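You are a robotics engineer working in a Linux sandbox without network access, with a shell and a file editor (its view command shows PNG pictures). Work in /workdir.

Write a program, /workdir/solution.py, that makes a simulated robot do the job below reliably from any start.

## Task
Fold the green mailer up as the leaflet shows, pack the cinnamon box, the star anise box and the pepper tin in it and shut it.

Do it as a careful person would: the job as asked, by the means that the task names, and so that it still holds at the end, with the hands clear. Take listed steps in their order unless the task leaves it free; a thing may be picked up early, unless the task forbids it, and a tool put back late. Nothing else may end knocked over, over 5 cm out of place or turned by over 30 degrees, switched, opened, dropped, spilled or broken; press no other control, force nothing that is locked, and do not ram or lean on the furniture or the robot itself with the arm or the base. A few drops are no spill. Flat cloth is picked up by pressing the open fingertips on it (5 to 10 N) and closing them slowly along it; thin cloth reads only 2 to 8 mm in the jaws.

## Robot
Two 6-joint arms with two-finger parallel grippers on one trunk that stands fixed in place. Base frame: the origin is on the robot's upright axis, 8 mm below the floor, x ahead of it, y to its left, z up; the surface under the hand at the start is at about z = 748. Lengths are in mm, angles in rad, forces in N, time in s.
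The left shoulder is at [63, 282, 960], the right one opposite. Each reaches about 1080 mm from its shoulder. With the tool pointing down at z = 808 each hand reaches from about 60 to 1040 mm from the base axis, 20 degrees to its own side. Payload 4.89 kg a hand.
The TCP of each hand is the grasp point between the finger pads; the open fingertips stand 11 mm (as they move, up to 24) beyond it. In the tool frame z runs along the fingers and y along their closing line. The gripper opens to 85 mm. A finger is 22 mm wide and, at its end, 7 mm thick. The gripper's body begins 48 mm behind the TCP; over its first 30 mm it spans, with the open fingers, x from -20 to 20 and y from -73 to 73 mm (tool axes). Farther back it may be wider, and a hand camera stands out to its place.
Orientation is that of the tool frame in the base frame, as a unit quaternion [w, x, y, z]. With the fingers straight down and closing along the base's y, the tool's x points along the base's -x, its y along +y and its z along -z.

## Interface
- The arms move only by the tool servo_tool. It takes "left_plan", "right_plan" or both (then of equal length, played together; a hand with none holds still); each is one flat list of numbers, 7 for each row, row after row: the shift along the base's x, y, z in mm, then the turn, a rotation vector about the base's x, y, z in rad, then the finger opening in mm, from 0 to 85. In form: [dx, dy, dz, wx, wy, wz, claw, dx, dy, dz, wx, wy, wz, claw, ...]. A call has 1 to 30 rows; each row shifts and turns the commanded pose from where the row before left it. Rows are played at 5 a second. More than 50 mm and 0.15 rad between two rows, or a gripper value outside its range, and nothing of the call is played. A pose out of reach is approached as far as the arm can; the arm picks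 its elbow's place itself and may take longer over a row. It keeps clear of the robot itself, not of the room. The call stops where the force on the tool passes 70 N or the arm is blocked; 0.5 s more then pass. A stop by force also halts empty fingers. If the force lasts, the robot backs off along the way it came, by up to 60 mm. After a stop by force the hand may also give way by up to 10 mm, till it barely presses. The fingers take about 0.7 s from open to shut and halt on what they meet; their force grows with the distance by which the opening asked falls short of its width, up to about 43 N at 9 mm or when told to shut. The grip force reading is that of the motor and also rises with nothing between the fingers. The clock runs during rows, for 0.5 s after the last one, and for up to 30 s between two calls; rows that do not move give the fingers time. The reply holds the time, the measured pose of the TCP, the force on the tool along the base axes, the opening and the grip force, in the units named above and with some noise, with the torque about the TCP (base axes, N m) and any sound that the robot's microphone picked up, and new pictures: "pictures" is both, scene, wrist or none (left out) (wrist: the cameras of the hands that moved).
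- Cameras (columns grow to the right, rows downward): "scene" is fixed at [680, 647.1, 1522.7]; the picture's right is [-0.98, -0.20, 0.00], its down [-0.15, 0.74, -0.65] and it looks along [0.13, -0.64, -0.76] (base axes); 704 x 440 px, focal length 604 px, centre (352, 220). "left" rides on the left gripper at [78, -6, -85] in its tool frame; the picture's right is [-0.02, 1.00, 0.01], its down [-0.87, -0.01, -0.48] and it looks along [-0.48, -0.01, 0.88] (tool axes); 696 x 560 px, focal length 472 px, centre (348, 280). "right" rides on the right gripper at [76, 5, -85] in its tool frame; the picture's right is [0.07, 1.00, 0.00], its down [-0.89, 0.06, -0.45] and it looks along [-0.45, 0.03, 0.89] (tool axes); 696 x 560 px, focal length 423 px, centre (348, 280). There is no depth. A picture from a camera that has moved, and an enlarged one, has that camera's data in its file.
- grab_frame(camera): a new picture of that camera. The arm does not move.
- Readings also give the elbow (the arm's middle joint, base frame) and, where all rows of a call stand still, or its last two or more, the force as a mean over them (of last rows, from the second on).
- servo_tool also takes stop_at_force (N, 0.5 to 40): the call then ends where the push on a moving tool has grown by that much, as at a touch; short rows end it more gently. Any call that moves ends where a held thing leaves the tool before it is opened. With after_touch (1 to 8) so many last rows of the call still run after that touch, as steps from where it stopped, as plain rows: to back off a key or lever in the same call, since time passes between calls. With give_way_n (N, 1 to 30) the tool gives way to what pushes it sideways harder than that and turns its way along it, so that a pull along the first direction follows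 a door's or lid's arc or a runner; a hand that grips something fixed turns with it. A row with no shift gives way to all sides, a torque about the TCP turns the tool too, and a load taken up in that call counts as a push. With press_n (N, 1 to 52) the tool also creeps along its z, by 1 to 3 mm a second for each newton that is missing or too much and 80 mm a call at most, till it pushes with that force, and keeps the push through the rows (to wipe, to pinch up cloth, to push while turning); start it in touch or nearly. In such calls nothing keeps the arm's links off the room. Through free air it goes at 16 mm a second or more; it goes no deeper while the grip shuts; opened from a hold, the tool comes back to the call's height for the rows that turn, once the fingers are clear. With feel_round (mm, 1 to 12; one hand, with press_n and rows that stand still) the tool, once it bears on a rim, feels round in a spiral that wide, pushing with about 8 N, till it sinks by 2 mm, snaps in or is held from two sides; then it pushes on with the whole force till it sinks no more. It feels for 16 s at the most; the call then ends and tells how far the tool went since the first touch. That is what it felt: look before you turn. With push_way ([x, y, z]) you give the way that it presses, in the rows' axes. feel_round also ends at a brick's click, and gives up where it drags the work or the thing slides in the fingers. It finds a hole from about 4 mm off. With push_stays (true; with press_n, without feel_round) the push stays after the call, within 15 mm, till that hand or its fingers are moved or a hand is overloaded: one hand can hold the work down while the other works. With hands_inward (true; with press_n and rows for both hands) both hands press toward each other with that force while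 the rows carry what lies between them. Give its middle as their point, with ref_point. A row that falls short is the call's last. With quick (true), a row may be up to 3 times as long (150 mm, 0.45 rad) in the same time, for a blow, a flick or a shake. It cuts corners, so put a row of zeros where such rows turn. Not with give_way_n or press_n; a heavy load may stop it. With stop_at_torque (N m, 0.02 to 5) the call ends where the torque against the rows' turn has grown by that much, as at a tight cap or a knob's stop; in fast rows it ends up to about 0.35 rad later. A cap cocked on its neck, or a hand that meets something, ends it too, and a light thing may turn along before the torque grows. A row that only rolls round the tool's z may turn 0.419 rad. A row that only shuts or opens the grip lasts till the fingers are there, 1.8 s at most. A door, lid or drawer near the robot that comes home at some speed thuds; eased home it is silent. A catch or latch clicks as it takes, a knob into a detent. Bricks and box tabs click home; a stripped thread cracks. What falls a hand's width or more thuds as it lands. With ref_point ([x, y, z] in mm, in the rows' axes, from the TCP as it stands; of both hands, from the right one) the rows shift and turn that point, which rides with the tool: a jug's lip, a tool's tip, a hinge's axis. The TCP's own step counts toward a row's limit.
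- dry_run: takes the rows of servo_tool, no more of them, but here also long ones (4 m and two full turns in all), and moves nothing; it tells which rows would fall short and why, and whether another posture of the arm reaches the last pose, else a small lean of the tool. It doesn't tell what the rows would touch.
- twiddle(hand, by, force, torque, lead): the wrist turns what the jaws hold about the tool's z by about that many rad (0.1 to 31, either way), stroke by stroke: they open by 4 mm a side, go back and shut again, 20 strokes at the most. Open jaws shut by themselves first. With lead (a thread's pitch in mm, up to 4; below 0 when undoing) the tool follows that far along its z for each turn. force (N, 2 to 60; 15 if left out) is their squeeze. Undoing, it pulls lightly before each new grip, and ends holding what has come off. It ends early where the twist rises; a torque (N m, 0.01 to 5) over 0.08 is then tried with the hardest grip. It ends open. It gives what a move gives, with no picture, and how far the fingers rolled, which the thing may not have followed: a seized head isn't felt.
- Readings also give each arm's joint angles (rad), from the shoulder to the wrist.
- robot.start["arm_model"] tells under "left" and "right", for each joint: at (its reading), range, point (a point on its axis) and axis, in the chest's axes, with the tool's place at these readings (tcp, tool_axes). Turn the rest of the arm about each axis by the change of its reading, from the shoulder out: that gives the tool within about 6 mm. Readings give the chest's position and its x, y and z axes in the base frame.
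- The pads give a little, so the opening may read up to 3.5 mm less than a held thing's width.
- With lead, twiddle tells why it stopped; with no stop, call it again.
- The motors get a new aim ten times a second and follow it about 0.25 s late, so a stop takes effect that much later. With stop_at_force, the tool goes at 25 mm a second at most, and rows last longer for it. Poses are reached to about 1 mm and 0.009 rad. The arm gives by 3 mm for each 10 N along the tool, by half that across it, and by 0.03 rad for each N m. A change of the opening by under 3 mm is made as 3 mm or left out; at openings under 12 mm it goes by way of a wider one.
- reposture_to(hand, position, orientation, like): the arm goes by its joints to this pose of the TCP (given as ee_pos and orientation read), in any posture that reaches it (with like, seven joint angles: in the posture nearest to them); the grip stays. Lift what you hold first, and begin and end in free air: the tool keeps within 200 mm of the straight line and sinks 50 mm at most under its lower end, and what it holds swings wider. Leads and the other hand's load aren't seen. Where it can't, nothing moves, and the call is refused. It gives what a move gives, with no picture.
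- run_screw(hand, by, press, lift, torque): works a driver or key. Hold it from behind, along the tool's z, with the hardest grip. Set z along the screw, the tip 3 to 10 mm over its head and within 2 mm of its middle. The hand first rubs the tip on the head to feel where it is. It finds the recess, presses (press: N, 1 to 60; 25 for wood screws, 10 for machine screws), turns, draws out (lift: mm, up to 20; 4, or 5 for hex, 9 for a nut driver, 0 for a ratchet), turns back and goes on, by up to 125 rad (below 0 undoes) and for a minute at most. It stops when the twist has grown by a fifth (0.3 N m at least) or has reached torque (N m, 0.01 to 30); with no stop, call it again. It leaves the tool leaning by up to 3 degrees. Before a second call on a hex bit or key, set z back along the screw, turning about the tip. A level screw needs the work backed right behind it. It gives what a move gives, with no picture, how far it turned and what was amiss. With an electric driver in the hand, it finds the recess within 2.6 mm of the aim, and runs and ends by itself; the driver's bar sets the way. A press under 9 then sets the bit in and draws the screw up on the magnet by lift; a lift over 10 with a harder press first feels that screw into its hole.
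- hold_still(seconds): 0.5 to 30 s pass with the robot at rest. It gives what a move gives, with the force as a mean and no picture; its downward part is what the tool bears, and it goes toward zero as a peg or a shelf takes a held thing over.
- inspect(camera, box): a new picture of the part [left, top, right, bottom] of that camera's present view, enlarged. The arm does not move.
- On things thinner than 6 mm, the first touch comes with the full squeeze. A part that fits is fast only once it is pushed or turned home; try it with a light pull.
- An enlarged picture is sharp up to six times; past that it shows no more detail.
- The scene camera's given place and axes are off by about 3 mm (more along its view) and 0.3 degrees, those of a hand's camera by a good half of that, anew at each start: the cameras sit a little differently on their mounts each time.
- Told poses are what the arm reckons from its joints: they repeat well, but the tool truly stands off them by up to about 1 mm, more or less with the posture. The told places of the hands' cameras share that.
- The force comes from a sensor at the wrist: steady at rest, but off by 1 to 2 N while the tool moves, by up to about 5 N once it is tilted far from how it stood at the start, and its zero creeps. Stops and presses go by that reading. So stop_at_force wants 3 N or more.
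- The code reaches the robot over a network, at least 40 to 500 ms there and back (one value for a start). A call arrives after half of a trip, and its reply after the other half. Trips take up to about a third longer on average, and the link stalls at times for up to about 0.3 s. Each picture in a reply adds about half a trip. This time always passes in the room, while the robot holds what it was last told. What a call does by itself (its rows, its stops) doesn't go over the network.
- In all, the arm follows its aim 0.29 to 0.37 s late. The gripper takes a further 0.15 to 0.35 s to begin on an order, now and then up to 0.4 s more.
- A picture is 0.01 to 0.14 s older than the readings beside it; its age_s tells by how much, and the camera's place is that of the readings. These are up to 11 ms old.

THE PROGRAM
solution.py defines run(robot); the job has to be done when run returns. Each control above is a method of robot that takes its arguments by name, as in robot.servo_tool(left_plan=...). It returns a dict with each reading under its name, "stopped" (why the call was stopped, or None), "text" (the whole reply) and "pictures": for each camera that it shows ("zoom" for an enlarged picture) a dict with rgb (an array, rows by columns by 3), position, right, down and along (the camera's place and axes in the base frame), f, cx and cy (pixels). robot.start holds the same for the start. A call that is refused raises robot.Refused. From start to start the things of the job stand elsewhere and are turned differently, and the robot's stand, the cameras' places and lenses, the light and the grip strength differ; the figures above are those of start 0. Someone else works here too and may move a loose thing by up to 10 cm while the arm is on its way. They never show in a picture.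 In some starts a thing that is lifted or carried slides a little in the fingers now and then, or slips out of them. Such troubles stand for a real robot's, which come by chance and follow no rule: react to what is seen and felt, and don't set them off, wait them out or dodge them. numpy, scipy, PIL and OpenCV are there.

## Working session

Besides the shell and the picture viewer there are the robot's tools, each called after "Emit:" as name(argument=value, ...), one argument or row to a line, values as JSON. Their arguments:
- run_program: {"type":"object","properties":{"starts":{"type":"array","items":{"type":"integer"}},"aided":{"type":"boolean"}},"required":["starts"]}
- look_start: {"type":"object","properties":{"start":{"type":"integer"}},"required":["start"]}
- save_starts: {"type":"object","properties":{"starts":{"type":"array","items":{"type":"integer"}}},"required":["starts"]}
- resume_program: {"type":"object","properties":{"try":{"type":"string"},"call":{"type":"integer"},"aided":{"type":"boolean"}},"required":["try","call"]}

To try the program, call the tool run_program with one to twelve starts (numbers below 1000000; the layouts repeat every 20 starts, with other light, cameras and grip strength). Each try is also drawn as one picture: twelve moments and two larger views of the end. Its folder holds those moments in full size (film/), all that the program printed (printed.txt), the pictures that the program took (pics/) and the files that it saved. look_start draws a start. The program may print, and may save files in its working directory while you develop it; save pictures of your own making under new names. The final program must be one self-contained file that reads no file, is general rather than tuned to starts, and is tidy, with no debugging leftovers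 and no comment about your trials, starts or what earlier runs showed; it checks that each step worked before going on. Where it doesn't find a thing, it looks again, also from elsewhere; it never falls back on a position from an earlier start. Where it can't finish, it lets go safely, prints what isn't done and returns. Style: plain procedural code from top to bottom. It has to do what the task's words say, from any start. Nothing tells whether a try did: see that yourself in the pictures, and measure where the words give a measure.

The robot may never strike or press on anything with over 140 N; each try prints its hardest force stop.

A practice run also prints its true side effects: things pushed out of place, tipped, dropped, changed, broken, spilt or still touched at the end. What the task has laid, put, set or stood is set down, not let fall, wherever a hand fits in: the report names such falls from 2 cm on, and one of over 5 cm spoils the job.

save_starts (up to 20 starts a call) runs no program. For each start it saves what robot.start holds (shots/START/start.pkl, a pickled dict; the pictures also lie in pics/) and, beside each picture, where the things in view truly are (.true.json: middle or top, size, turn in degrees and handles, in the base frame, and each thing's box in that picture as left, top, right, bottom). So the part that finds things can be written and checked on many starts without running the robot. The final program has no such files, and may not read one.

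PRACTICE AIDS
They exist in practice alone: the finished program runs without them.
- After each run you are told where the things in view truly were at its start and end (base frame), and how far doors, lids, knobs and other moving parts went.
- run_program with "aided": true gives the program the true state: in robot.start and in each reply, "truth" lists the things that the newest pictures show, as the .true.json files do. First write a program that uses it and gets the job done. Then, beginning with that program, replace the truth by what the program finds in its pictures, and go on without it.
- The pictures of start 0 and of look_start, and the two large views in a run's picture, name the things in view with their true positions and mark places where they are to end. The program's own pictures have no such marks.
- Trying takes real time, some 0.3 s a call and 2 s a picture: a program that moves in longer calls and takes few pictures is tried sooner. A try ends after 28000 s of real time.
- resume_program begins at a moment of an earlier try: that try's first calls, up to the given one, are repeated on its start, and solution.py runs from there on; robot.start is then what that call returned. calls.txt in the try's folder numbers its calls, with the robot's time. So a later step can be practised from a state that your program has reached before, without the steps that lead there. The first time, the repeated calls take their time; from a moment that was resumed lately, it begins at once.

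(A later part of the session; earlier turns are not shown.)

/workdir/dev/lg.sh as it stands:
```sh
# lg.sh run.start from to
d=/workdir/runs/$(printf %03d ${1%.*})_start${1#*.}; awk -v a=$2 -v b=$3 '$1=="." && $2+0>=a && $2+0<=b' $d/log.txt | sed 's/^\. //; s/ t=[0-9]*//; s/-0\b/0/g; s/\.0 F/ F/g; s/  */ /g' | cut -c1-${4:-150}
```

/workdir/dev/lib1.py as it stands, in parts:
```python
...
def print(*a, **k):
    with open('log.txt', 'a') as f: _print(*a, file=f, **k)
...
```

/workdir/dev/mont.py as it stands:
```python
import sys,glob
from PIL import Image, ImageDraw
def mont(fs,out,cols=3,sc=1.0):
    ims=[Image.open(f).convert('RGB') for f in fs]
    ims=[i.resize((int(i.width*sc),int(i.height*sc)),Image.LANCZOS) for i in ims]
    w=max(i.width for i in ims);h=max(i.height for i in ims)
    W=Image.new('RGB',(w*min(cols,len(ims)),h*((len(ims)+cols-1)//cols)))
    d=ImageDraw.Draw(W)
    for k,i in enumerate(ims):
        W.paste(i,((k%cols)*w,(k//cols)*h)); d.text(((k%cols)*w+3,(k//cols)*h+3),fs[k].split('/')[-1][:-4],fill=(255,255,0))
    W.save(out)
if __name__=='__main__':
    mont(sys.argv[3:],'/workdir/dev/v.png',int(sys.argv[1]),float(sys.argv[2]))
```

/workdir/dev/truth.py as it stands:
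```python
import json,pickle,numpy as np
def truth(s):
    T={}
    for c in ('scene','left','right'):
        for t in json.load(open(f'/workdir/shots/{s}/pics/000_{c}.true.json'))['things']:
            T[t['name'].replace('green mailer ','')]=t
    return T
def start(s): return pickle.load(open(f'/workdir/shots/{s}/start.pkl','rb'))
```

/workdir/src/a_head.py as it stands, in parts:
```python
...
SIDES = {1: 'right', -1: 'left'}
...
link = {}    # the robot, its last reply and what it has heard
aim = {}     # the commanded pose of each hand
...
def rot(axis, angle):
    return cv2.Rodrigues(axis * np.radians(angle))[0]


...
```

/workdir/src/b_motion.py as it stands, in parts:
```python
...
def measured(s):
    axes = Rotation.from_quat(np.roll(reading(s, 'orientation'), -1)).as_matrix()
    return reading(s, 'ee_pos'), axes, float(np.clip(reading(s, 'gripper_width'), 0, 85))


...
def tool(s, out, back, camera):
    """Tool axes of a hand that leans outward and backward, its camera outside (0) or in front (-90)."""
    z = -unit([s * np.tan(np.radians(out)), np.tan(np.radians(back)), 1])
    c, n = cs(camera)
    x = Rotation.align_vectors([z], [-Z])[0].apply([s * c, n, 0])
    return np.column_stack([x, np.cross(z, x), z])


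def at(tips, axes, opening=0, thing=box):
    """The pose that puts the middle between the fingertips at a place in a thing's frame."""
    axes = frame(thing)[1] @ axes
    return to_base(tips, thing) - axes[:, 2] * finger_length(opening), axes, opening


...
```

```bash
cd /workdir && cat dev/layouts.py; python3 dev/layouts.py; python3 - <<'E'
import sys; sys.path.insert(0,'dev')
from truth import truth
import numpy as np
for n in range(20):
    T=truth(n); m=T['green mailer']
    print(n,m['centre'],m['yaw'],[round(v/2) for v in m['size'][:2]],*[(k[:4],[int(v) for v in T[k]['centre'][:2]],int(T[k]['yaw'])) for k in ('star anise box','pepper tin','cinnamon box','mailer leaflet') if k in T])
E
ls runs/048_start104/film | head -20
```

```text
import sys; sys.path.insert(0,'/workdir/dev')
exec(open('/workdir/dev/off.py').read())
from truth import truth as TR; from rect import loadpic,proj
import cv2; from PIL import Image
tiles=[]; sc=.27
for s in map(int,sys.argv[1:]):
    T=TR(s); m=T['green mailer']; z=m['foot_top_z'][0]
    yy,xx=np.meshgrid(np.arange(650,-650,-1/sc),np.arange(1350,50,-1/sc)); P=np.stack([xx,yy,xx*0+z],-1)
    out=np.zeros(xx.shape+(3,),np.uint8)
    for c in ('scene','left','right'):
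        p=loadpic(f'/workdir/shots/{s}/pics/000_{c}.png'); u,v=proj(p,P); h,w=p['rgb'].shape[:2]; ok=(u>=0)&(u<w)&(v>=0)&(v<h)
        im=cv2.remap(p['rgb'],u.astype('f4'),v.astype('f4'),cv2.INTER_LINEAR); ok&=(im.max(2)>35)|(c=='scene'); out[ok]=im[ok]
    out=(255*(out/255.)**.7).astype(np.uint8)
    px=lambda Q:np.int32(np.c_[(650-Q[:,1])*sc,(1350-Q[:,0])*sc])
    setup(m['size'][0]/2,m['size'][1]/2,57)
    for n,Q in folded({},False).items(): cv2.polylines(out,[px(Q@rot(Z,m['yaw']).T+m['centre'])],True,(0,255,0) if n!='base' else (255,255,0))
    for n,t in T.items():
        if n.endswith('box') or 'tin' in n or 'leaf' in n:
            Q=np.array([[1,1,0],[1,-1,0],[-1,-1,0],[-1,1,0]])*np.array(t['size'])/2; cv2.polylines(out,[px(Q@rot(Z,t['yaw']).T+t['centre'])],True,(255,0,255))
    cv2.putText(out,'%d: %d %d %d'%(s,*m['centre'][:2],m['yaw']),(4,340),0,.5,(255,255,0)); cv2.drawMarker(out,tuple(px(np.array([[600,0]]))[0]),(255,0,0),0,8)
    tiles.append(out)
Image.fromarray(np.vstack([np.hstack(tiles[i:i+5]) for i in range(0,len(tiles),5)])).save('/workdir/dev/v.png')
0 [637.0, 8.0, 749.0] -93.0 [94, 52] ('star', [873, -231], -9) ('pepp', [761, 200], -54) ('cinn', [925, 139], 80)
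1 [675.0, -47.0, 737.0] 58.0 [94, 56] ('star', [827, -248], -85) ('pepp', [691, 184], 67) ('cinn', [544, 247], -175)
2 [685.0, 19.0, 738.0] -55.0 [90, 56] ('star', [550, 256], 27) ('pepp', [645, 316], -60) ('cinn', [674, -313], 80)
3 [510.0, -5.0, 746.0] -113.0 [85, 52] ('star', [406, 156], 127) ('pepp', [594, -270], -101) ('cinn', [361, 278], 50) ('mail', [888, -37], -91)
4 [421.0, 63.0, 735.0] -81.0 [88, 51] ('star', [474, -241], -34) ('pepp', [335, 376], 0) ('cinn', [483, 298], 33) ('mail', [809, 82], -84)
5 [354.0, 35.0, 743.0] -90.0 [90, 51] ('star', [353, -318], 71) ('pepp', [523, 255], -138) ('cinn', [360, 323], -90) ('mail', [774, 96], -81)
6 [735.0, 25.0, 743.0] -75.0 [80, 57] ('star', [631, 321], 130) ('pepp', [763, -349], 84) ('cinn', [863, 254], -160)
7 [437.0, 43.0, 745.0] -99.0 [80, 56] ('star', [346, 267], -74) ('pepp', [390, -273], -78) ('cinn', [435, 343], 153) ('mail', [800, -100], -99)
8 [646.0, 115.0, 749.0] -82.0 [84, 56] ('star', [518, 273], 108) ('pepp', [653, 375], 6) ('cinn', [637, -393], 141)
9 [584.0, 18.0, 732.0] -100.0 [89, 54] ('star', [603, 369], 61) ('pepp', [618, -360], 90) ('cinn', [738, 213], 139)
10 [795.0, 31.0, 732.0] -70.0 [86, 50] ('star', [828, 237], 37) ('pepp', [752, -267], 130) ('cinn', [718, 309], 61)
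11 [440.0, -52.0, 732.0] -59.0 [91, 54] ('star', [428, 377], 49) ('pepp', [329, -224], -160) ('cinn', [357, 254], -132) ('mail', [822, 28], -95)
12 [597.0, -12.0, 735.0] -131.0 [89, 54] ('star', [678, 238], 147) ('pepp', [512, -266], -155) ('cinn', [779, 248], 108) ('mail', [919, -205], -105)
13 [665.0, 73.0, 739.0] -104.0 [85, 50] ('star', [573, 270], 45) ('pepp', [758, 295], -114) ('cinn', [724, -356], -151)
14 [662.0, 26.0, 732.0] -88.0 [96, 54] ('star', [857, 236], -5) ('pepp', [625, 286], 14) ('cinn', [748, -293], 147)
15 [434.0, -64.0, 734.0] -93.0 [90, 52] ('star', [513, 370], -126) ('pepp', [419, -296], -52) ('cinn', [566, 238], 101) ('mail', [822, 5], -92)
16 [417.0, -52.0, 741.0] -52.0 [86, 57] ('star', [317, -290], 76) ('pepp', [527, 253], 102) ('cinn', [390, 239], -177) ('mail', [776, 30], -91)
17 [760.0, 12.0, 734.0] -160.0 [90, 56] ('star', [528, -204], 165) ('pepp', [840, 263], 31) ('cinn', [926, 184], 139)
18 [381.0, -8.0, 735.0] -80.0 [84, 51] ('star', [500, 264], -19) ('pepp', [419, -268], -146) ('cinn', [308, 247], -21) ('mail', [832, -79], -88)
19 [494.0, -29.0, 745.0] -101.0 [95, 56] ('star', [662, 318], 53) ('pepp', [712, 132], 137) ('cinn', [372, -318], -6) ('mail', [884, -159], -108)
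00_0s.png
01_15s.png
02_36s.png
03_49s.png
04_60s.png
05_74s.png
06_95s.png
07_108s.png
08_122s.png
09_139s.png
10_164s.png
11_178s.pngTraceback (most recent call last):
  File "/workdir/dev/layouts.py", line 22, in <module>
    Image.fromarray(np.vstack([np.hstack(tiles[i:i+5]) for i in range(0,len(tiles),5)])).save('/workdir/dev/v.png')
                    ~~~~~~~~~^^^^^^^^^^^^^^^^^^^^^^^^^^^^^^^^^^^^^^^^^^^^^^^^^^^^^^^^^^
    return _nx.concatenate(arrs, 0, dtype=dtype, casting=casting)
           ~~~~~~~~~~~~~~~^^^^^^^^^^^^^^^^^^^^^^^^^^^^^^^^^^^^^^^
ValueError: need at least one array to concatenate
```

View /workdir/dev/v.png

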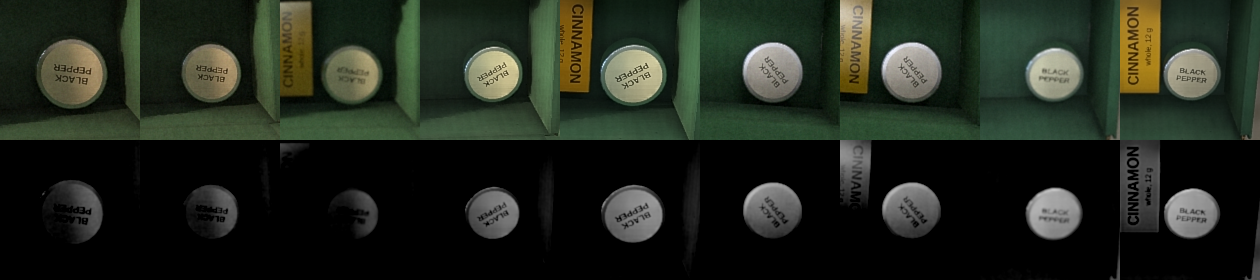

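```bash
cd /workdir && grep -l dry_run runs/*/calls.txt | head; grep -h -i "dry\|would" runs/00[2-4]*/printed.txt | cut -c1-300 | head -8
cat > solution.py <<'E'
E
python3 - <<'E'
import glob
src=''.join(open(f).read() for f in sorted(glob.glob('/workdir/src/*.py')))
src+='''
def run(robot):
    link.update(robot=robot, reply=robot.start, clicks=0)
    aim.update({s: measured(s) for s in SIDES})
    base=dict(x=0,y=0,z=734,yaw=0)
    def dry(s,poses):
        rows=[];last=aim[s]
        for p in poses:
            rows+=[*(p[0]-last[0]),*Rotation.from_matrix(p[1]@last[1].T).as_rotvec(),p[2]]; last=p
        return robot.dry_run(**{SIDES[s]+'_plan':[float(v) for v in rows]})
    def P(x,y,z,out,back,cam=-90,s=-1,w=60): return at([x,y,z],rot(Z,-90)@tool(s,out,back,cam),w,base)
    for ps in ([P(500,376,120,0,0),P(500,376,9,0,0)],[P(335,376,120,0,-5),P(335,376,9,0,-5)],[P(950,0,60,0,0)]):
        r=dry(-1,ps); print({k:v for k,v in r.items() if k!='pictures' and not k.startswith(('left','right','chest'))})
    for s in (-1,1):
      for y in (150,230,300,376,440):
        o=[]
        for back in (-22,-5,10,20):
            lo,hi=200,520
            while hi-lo>10:
                m=(lo+hi)//2
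                if 'short by' in dry(s,[P(m,-s*y,120,0,back,s=s),P(m,-s*y,9,0,back,s=s)])['text']: lo=m
                else: hi=m
            o.append(hi)
        print(s,y,o)
'''
open('/workdir/solution.py','w').write(src)
E
```

```text
runs/003_start4/calls.txt
```

Emit:
run_program(
  starts=[4],
  aided=true,
)

```text
start 4: the program ran to its end; ended at 51 s after 203 calls; force stops 0; side effects: none; picture: runs/049_start4/film.png
truly, at the start (base frame, mm): green mailer middle [421.0, 63.0, 735.0], turned -81.0 degrees; cinnamon box middle [483.0, 298.0, 743.0], turned 33.0 degrees; green mailer inside top [425.0, 64.0, 737.0], turned -81.0 degrees; star anise box middle [474.0, -241.0, 742.0], turned -34.0 degrees; pepper tin middle [335.0, 376.0, 743.0], turned 0.0 degrees; green mailer right back ear middle [514.0, -31.0, 735.0], turned to 0.0 degrees (shut 90.0, open 0.0); green mailer right lid wing middle [590.0, -9.0, 735.0], turned to 0.0 degrees (shut 90.0, open 0.0); green mailer right wall top middle [444.0, -82.0, 735.0], turned to -0.0 degrees (shut 90.0, open 0.0); green mailer right inner wall middle [449.0, -111.0, 735.0], turned to -0.0 degrees (shut 90.0, open 0.0); green mailer right outer wall middle [439.0, -52.0, 735.0], turned to -0.0 degrees (shut 90.0, open 0.0); green mailer back wall middle [499.0, 75.0, 735.0], turned to -0.0 degrees (shut 90.0, open 0.0); green mailer lid middle [574.0, 87.0, 735.0], turned to -0.0 degrees (shut 90.0, open 0.0); green mailer right front ear middle [362.0, -56.0, 735.0], turned to -0.0 degrees (shut 90.0, open 0.0); green mailer tuck flap middle [647.0, 99.0, 735.0], turned to -0.0 degrees (shut 90.0, open 0.0); mailer leaflet middle [809.0, 82.0, 866.0], turned -84.0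 degrees; green mailer front wall middle [344.0, 51.0, 735.0], turned to 0.0 degrees (shut 90.0, open 0.0)
truly, at the end (base frame, mm): green mailer middle [421.0, 63.0, 735.0], turned -81.0 degrees; cinnamon box middle [483.0, 298.0, 743.0], turned 33.0 degrees; green mailer inside top [425.0, 64.0, 737.0], turned -81.0 degrees; star anise box middle [474.0, -241.0, 742.0], turned -34.0 degrees; pepper tin middle [335.0, 376.0, 743.0], turned 0.0 degrees; green mailer right back ear middle [514.0, -31.0, 735.0], turned to 0.0 degrees (shut 90.0, open 0.0); green mailer right lid wing middle [590.0, -9.0, 735.0], turned to 0.0 degrees (shut 90.0, open 0.0); green mailer right wall top middle [444.0, -82.0, 735.0], turned to -0.0 degrees (shut 90.0, open 0.0); green mailer right inner wall middle [449.0, -111.0, 735.0], turned to -0.0 degrees (shut 90.0, open 0.0); green mailer right outer wall middle [439.0, -52.0, 735.0], turned to -0.0 degrees (shut 90.0, open 0.0); green mailer back wall middle [499.0, 75.0, 735.0], turned to -0.0 degrees (shut 90.0, open 0.0); green mailer lid middle [574.0, 87.0, 735.0], turned to -0.0 degrees (shut 90.0, open 0.0); green mailer right front ear middle [362.0, -56.0, 735.0], turned to -0.0 degrees (shut 90.0, open 0.0); green mailer tuck flap middle [647.0, 99.0, 735.0], turned to -0.0 degrees (shut 90.0, open 0.0); mailer leaflet middle [809.0, 82.0, 866.0], turned -84.0 degrees; green mailer front wall middle [344.0, 51.0, 735.0], turned to 0.0 degrees (shut 90.0, open 0.0)
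truly, parts that move: green mailer right back ear turns from 90 (shut) to 0 (open) degrees: 0 at the start, 0 to 0 on the way, 0 at the end; green mailer right lid wing turns from 90 (shut) to 0 (open) degrees: 0 at the start, 0 to 0 on the way, 0 at the end; green mailer right wall top turns from 90 (shut) to 0 (open) degrees: -0 at the start, -0 to -0 on the way, -0 at the end; green mailer right inner wall turns from 90 (shut) to 0 (open) degrees: -0 at the start, -0 to -0 on the way, -0 at the end; green mailer right outer wall turns from 90 (shut) to 0 (open) degrees: -0 at the start, -0 to -0 on the way, -0 at the end; green mailer back wall turns from 90 (shut) to 0 (open) degrees: -0 at the start, -0 to -0 on the way, -0 at the end; green mailer lid turns from 90 (shut) to 0 (open) degrees: -0 at the start, -0 to -0 on the way, -0 at the end; green mailer right front ear turns from 90 (shut) to 0 (open) degrees: -0 at the start, -0 to -0 on the way, -0 at the end
4.0, 752.0]}, {'name': 'green mailer right back ear', 'centre': [514.0, -31.0, 735.0], 'handles': [[513.0, -49.0, 735.0]], 'moves': 'turns', 'axis': [-0.99, -0.16, 0.0], 'pivot': [512.0, -9.0, 735.0], 'now': 0.0, 'shut_open': [90.0, 0.0]}, {'name': 'green mailer right lid wing', 'centre': [590.0, -9.0, 735.0], 'handles': [[603.0, -25.0, 735.0]], 'moves': 'turns', 'axis': [-0.99, -0.16, 0.0], 'pivot': [585.0, 10.0, 735.0], 'now': 0.0, 'shut_open': [90.0, 0.0]}, {'name': 'green mailer right wall top', 'centre': [444.0, -82.0, 735.0], 'moves': 'turns', 'axis': [-0.99, -0.16, 0.0], 'pivot': [443.0, -78.0, 735.0], 'now': -0.0, 'shut_open': [90.0, 0.0]}, {'name': 'green mailer right inner wall', 'centre': [449.0, -111.0, 735.0], 'handles': [[452.0, -130.0, 735.0]], 'moves': 'turns', 'axis': [-0.99, -0.16, 0.0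], 'pivot': [445.0, -85.0, 735.0], 'now': -0.0, 'shut_open': [90.0, 0.0]}, {'name': 'green mailer right outer wall', 'centre': [439.0, -52.0, 735.0], 'moves': 'turns', 'axis': [-0.99, -0.16, 0.0], 'pivot': [435.0, -25.0, 735.0], 'now': -0.0, 'shut_open': [90.0, 0.0]}, {'name': 'green mailer back wall', 'centre': [499.0, 75.0, 735.0], 'moves': 'turns', 'axis': [0.16, -0.99, 0.0], 'pivot': [472.0, 71.0, 735.0], 'now': -0.0, 'shut_open': [90.0, 0.0]}, {'name': 'green mailer lid', 'centre': [574.0, 87.0, 735.0], 'moves': 'turns', 'axis': [0.16, -0.99, 0.0], 'pivot': [525.0, 79.0, 735.0], 'now': -0.0, 'shut_open': [90.0, 0.0]}, {'name': 'green mailer right front ear', 'centre': [362.0, -56.0, 735.0], 'handles': [[368.0, -72.0, 735.0]], 'moves': 'turns', 'axis': [-0.99, -0.16, 0.0], 'pivot': [356.0, -34.0, 735.0], 'now': -0.0, 'shut_open': [90.0, 0.0]}, {'name': 'green mailer tuck flap', 'centre': [647.0, 99.0, 735.0], 'handles': [[662.0, 101.0, 735.0]], 'moves': 'turns', 'axis': [0.16, -0.99, 0.0], 'pivot': [623.0, 95.0, 735.0], 'now': -0.0, 'shut_open': [90.0, 0.0]}, {'name': 'mailer leaflet', 'centre': [809.0, 82.0, 866.0], 'size': [420.0, 193.0, 265.0], 'yaw': -84.0, 'tilt': 0, 'foot_top_z': [734.0, 999.0]}, {'name': 'green mailer front wall', 'centre': [344.0, 51.0, 735.0], 'moves': 'turns', 'axis': [-0.16, 0.99, 0.0], 'pivot': [370.0, 55.0, 735.0], 'now': 0.0, 'shut_open': [90.0, 0.0]}]}
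-1 150 [250, 210, 210, 210]
-1 230 [370, 290, 220, 210]
-1 300 [410, 340, 270, 220]
-1 376 [440, 360, 290, 240]
-1 440 [440, 370, 290, 250]
1 150 [240, 210, 210, 210]
1 230 [370, 290, 220, 210]
1 300 [410, 340, 270, 220]
1 376 [440, 360, 290, 240]
1 440 [440, 360, 290, 250]
```

```bash
cd /workdir && head -3 runs/049_start4/printed.txt | sed "s/'truth'.*//" | cut -c1-900; python3 - <<'E'
import pickle,numpy as np
m=pickle.load(open('shots/0/start.pkl','rb'))['arm_model']
for k,v in m['left'].items(): print(k,np.round(v,2).tolist())
E
python3 dev/layouts.py 4 10 14 15 16 18 19 5 17 0
```

```text
{'stopped': None, 'text': 'every row is in reach', 'every row is in reach': '', 
{'stopped': None, 'text': "left hand would fall short: row 2 (row 2: the arm would meet the robot's body; short by 62.0 mm and 0.0 rad; no clear posture reaches the last pose from here; it does with the tool turned by [-0.192, 0.192, -0.017] rad about the base axes)", 
{'stopped': None, 'text': 'left hand would fall short: row 1 (row 1: joint 3 at its end (1 is at the shoulder); short by 76.0 mm and 0.0 rad; no clear posture reaches the last pose from here)', 
at [-0.02, 0.23, 0.0, 1.49, 1.73, 1.57, -0.02]
range [[-2.97, 2.97], [-1.66, 1.95], [0.0, 0.0], [0.03, 2.86], [-1.15, 4.76], [-2.97, 2.97], [-3.05, 3.05]]
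point [[60.0, 420.0, 0.0], [63.0, 282.0, 0.0], [63.0, 282.0, 0.0], [157.4, 415.1, 413.7], [544.7, 423.4, 353.6], [547.4, 296.4, 353.6], [647.5, 298.6, 253.7]]
axis [[0.0, 0.0, -1.0], [-0.02, 1.0, 0.0], [0.0, 0.0, 0.0], [-0.02, 1.0, 0.0], [0.02, -1.0, 0.0], [1.0, 0.02, 0.0], [-0.0, -0.0, 1.0]]Traceback (most recent call last):
  File "<stdin>", line 3, in <module>
    return _wrapfunc(a, 'round', decimals=decimals, out=out)
    return _wrapit(obj, method, *args, **kwds)
    result = getattr(arr, method)(*args, **kwds)
numpy._core._exceptions._UFuncOutputCastingError: Cannot cast ufunc 'multiply' output from dtype('float64') to dtype('bool') with casting rule 'same_kind'
```

View /workdir/dev/v.png

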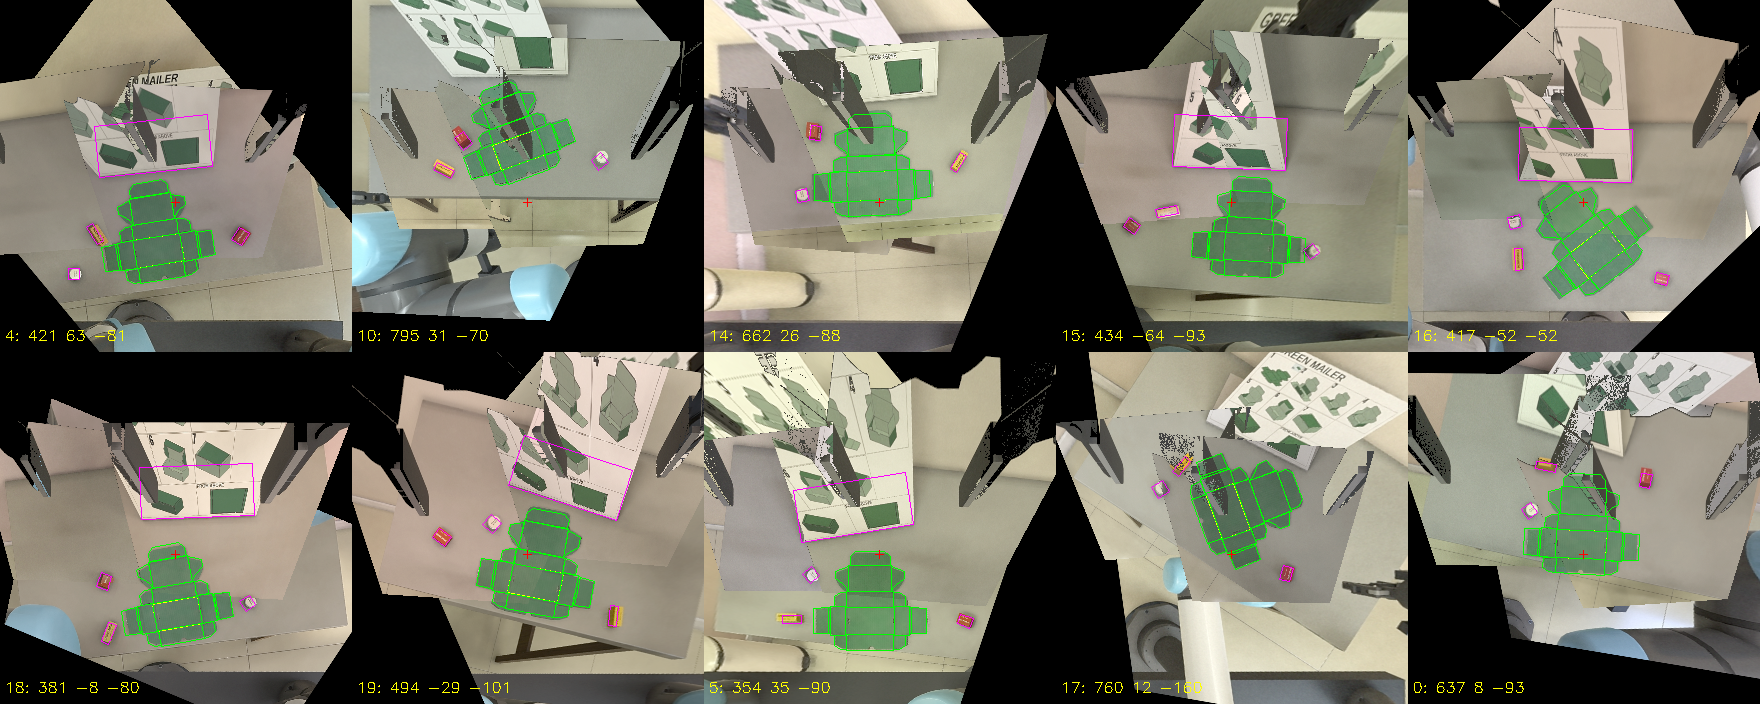

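```bash
cd /workdir; sh dev/lg.sh 48.113 80 96; echo; sh dev/lg.sh 48.109 76 88; python3 - <<'E'
import glob,sys; sys.path.insert(0,'dev')
from truth import truth
for d in sorted(glob.glob('runs/04[3578]*')):
    S=[eval(l) for l in open(d+'/states.txt')]; n=int(d.split('start')[1])%20; m=truth(n)['green mailer']
    e=[s for s in S if 'lift the front' in s[0]]
    if e: print(d[5:],round(e[0][3]['x']-m['centre'][0]),round(e[0][3]['y']-m['centre'][1]),end='; ')
E
```

```text
80 crease_back_wall:8 L[-45 84 24] w0 F[0 -2 3] box 1 0 0
81 press:2 L[-45 84 17] w0 F[0 -1 3] box 1 0 0
82 press:7 L[-45 84 10] w0 F[0 -4 14] box 1 0 0
83 press:7 L[-45 84 10] w0 F[-3 -11 36] box 1 0 0
84 press:7 L[-45 84 10] w0 F[-3 -13 41] box 1 0 0
85 scoop_front_wall:3 R[35 -89 83] w60 F[0 0 0] L[-45 84 10] w0 F[-3 -13 41] box 1 0 0
86 scoop_front_wall:4 R[35 -53 28] w61.6 F[1 -8 5] L[-45 86 9] w0 F[-2 -9 39] fw=50 box 1 1 0
87 scoop_front_wall:5 R[35 -49 26] w3.2 F[0 5 1] L[-45 86 9] w0 F[-2 -9 40] fw=89 box 1 2 0
88 crease_back_wall:11 R[35 0 113] w2.8 F[-1 1 -6] L[-45 86 9] w0 F[-2 -9 41] bw=58 fw=31 low=2 box 1 26 0 tilt 59
89 crease_back_wall:12 L[-45 86 9] w0 F[-2 -9 41] box 1 26 0 tilt 59
90 crease_back_wall:13 R[35 -33 80] w2.8 F[-2 5 -2] L[-45 86 9] w0 F[-1 -9 40] bw=32 fw=56 box 1 9 0 tilt 32
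91 crease_back_wall:14 L[-45 85 22] w0 F[1 -1 3] box 2 8 0 tilt 32
92 crease_back_wall:15 L[-110 -2 160] w0 F[0 -2 3] box 2 8 0 tilt 32
93 crease_back_wall:16 R[34 -50 27] w2.8 F[-1 0 2] bw=4 fw=89 box 1 1 0
94 release_front_wall:3 R[35 -81 26] w60.4 F[0 0 0] bw=14 fw=46 low=1 box 3 1 0 tilt 10
95 release_front_wall:4 R[35 -81 83] w60.4 F[0 0 -1] box 3 1 0 tilt 12
96 look:2 R[35 -81 83] w60.4 F[0 0 0] L[-110 -1 160] w0 F[0 -1 3] box 3 1 0 tilt 12

76 press:7 L[-45 96 10] w0 F[-2 -13 38] box -1 0 0
77 press:7 L[-45 96 10] w0 F[1 -13 42] box -1 0 0
78 scoop_front_wall:3 R[35 -101 90] w59.9 F[0 0 0] L[-45 96 10] w0 F[-2 -15 43] box -1 0 0
79 scoop_front_wall:4 R[36 -56 34] w61.3 F[0 -5 2] L[-45 98 10] w0 F[0 -9 41] fw=55 box 0 2 0
80 scoop_front_wall:5 R[36 -52 34] w3.1 F[-1 6 1] L[-45 98 10] w0 F[0 -9 42] fw=88 box 0 2 0 tilt 1
81 crease_back_wall:11 R[36 -1 124] w2.8 F[-4 4 -9] L[-45 98 10] w0 F[-1 -10 43] bw=57 fw=32 box 1 27 0 tilt 58
82 crease_back_wall:12 R[36 -1 125] w2.8 F[-4 4 -10] L[-45 98 10] w0 F[-1 -9 42] box 1 28 0 tilt 58
83 crease_back_wall:13 R[36 -35 91] w3.1 F[-2 10 -5] L[-45 98 10] w0 F[0 -9 42] bw=32 fw=56 box 1 11 0 tilt 32
84 crease_back_wall:14 L[-44 97 23] w0 F[0 -1 2] fw=57 box 0 7 0 tilt 33
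85 crease_back_wall:15 L[-110 0 160] w0 F[1 -2 2] box 0 7 0 tilt 32
86 crease_back_wall:16 R[36 -54 35] w3.1 F[-1 1 2] bw=26 fw=89 box 0 -1 0 tilt 1
87 release_front_wall:3 R[35 -86 32] w59.6 F[-1 1 0] fw=45 box 1 13 1
88 release_front_wall:4 R[36 -85 90] w59.6 F[0 1 0] box 1 13 1
043_start1 1 1; 043_start17 0 0; 043_start5 0 0; 043_start6 -1 1; 045_start2 0 1; 045_start21 0 1; 045_start3 0 0; 045_start37 0 -1; 047_start11 0 -1; 047_start12 0 0; 047_start57 0 0; 047_start7 0 -1; 047_start8 1 0; 048_start100 -1 1; 048_start101 0 1; 048_start109 1 0; 048_start110 1 0; 048_start113 0 1; 
```

```bash
cd /workdir && ls runs/048_start113/pics | grep png | sed -n 12,30p | tr '\n' ' '; python3 - <<'E'
import sys; sys.path.insert(0,'dev')
from snaps import *
from mont import mont
print(open('dev/snaps.py').read())
E
ls runs/048_start113/snap*.pkl | head -30 | sed 's/.*snap//' | tr '\n' ' '
```

```text
025_left.png 027_left.png 037_left.png 040_left.png 043_left.png 053_left.png 057_right.png 058_left.png 068_right.png 069_left.png 078_right.png 079_left.png 099_right.png 100_left.png 123_right.png 124_left.png 147_right.png 148_left.png 161_right.png """pairs the saved program state (snapNNN.pkl) with the pictures of a run"""
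import glob,pickle,json,numpy as np
from PIL import Image
def pairs(d):
    S=sorted(glob.glob(d+'/snap*.pkl'),key=lambda f:int(f.split('snap')[-1][:-4])); P=sorted((f for f in glob.glob(d+'/pics/*.png') if not f.split('/')[-1].startswith('000_')),key=lambda f:int(f.split('/')[-1].split('_')[0]))
    P=P[len(P)-len(S):]
    return [dict(pickle.load(open(s,'rb')),n=int(s.split('snap')[-1][:-4]),png=p) for s,p in zip(S,P)]
def reply(png):
    j=json.load(open(png[:-4]+'.json')); cam=png.split('_')[-1][:-4]
    from rect import loadpic
    return {'pictures':{cam:loadpic(png)}}
def program():
    return compile(''.join(open(f).read() for f in sorted(glob.glob('/workdir/src/*.py'))),'/workdir/solution.py','exec')

002.pkl 003.pkl 005.pkl 006.pkl 008.pkl 009.pkl 016.pkl 017.pkl 020.pkl 022.pkl 030.pkl 032.pkl 034.pkl 042.pkl 045.pkl 046.pkl 053.pkl 054.pkl 061.pkl 062.pkl 078.pkl 079.pkl 098.pkl 099.pkl 118.pkl 119.pkl 130.pkl 131.pkl 134.pkl 135.pkl 
```

```bash
cd /workdir && python3 dev/mont.py 3 0.75 runs/048_start113/pics/{057_right,099_right,123_right,058_left,100_left,124_left}.png
```

```text
(no output)
```

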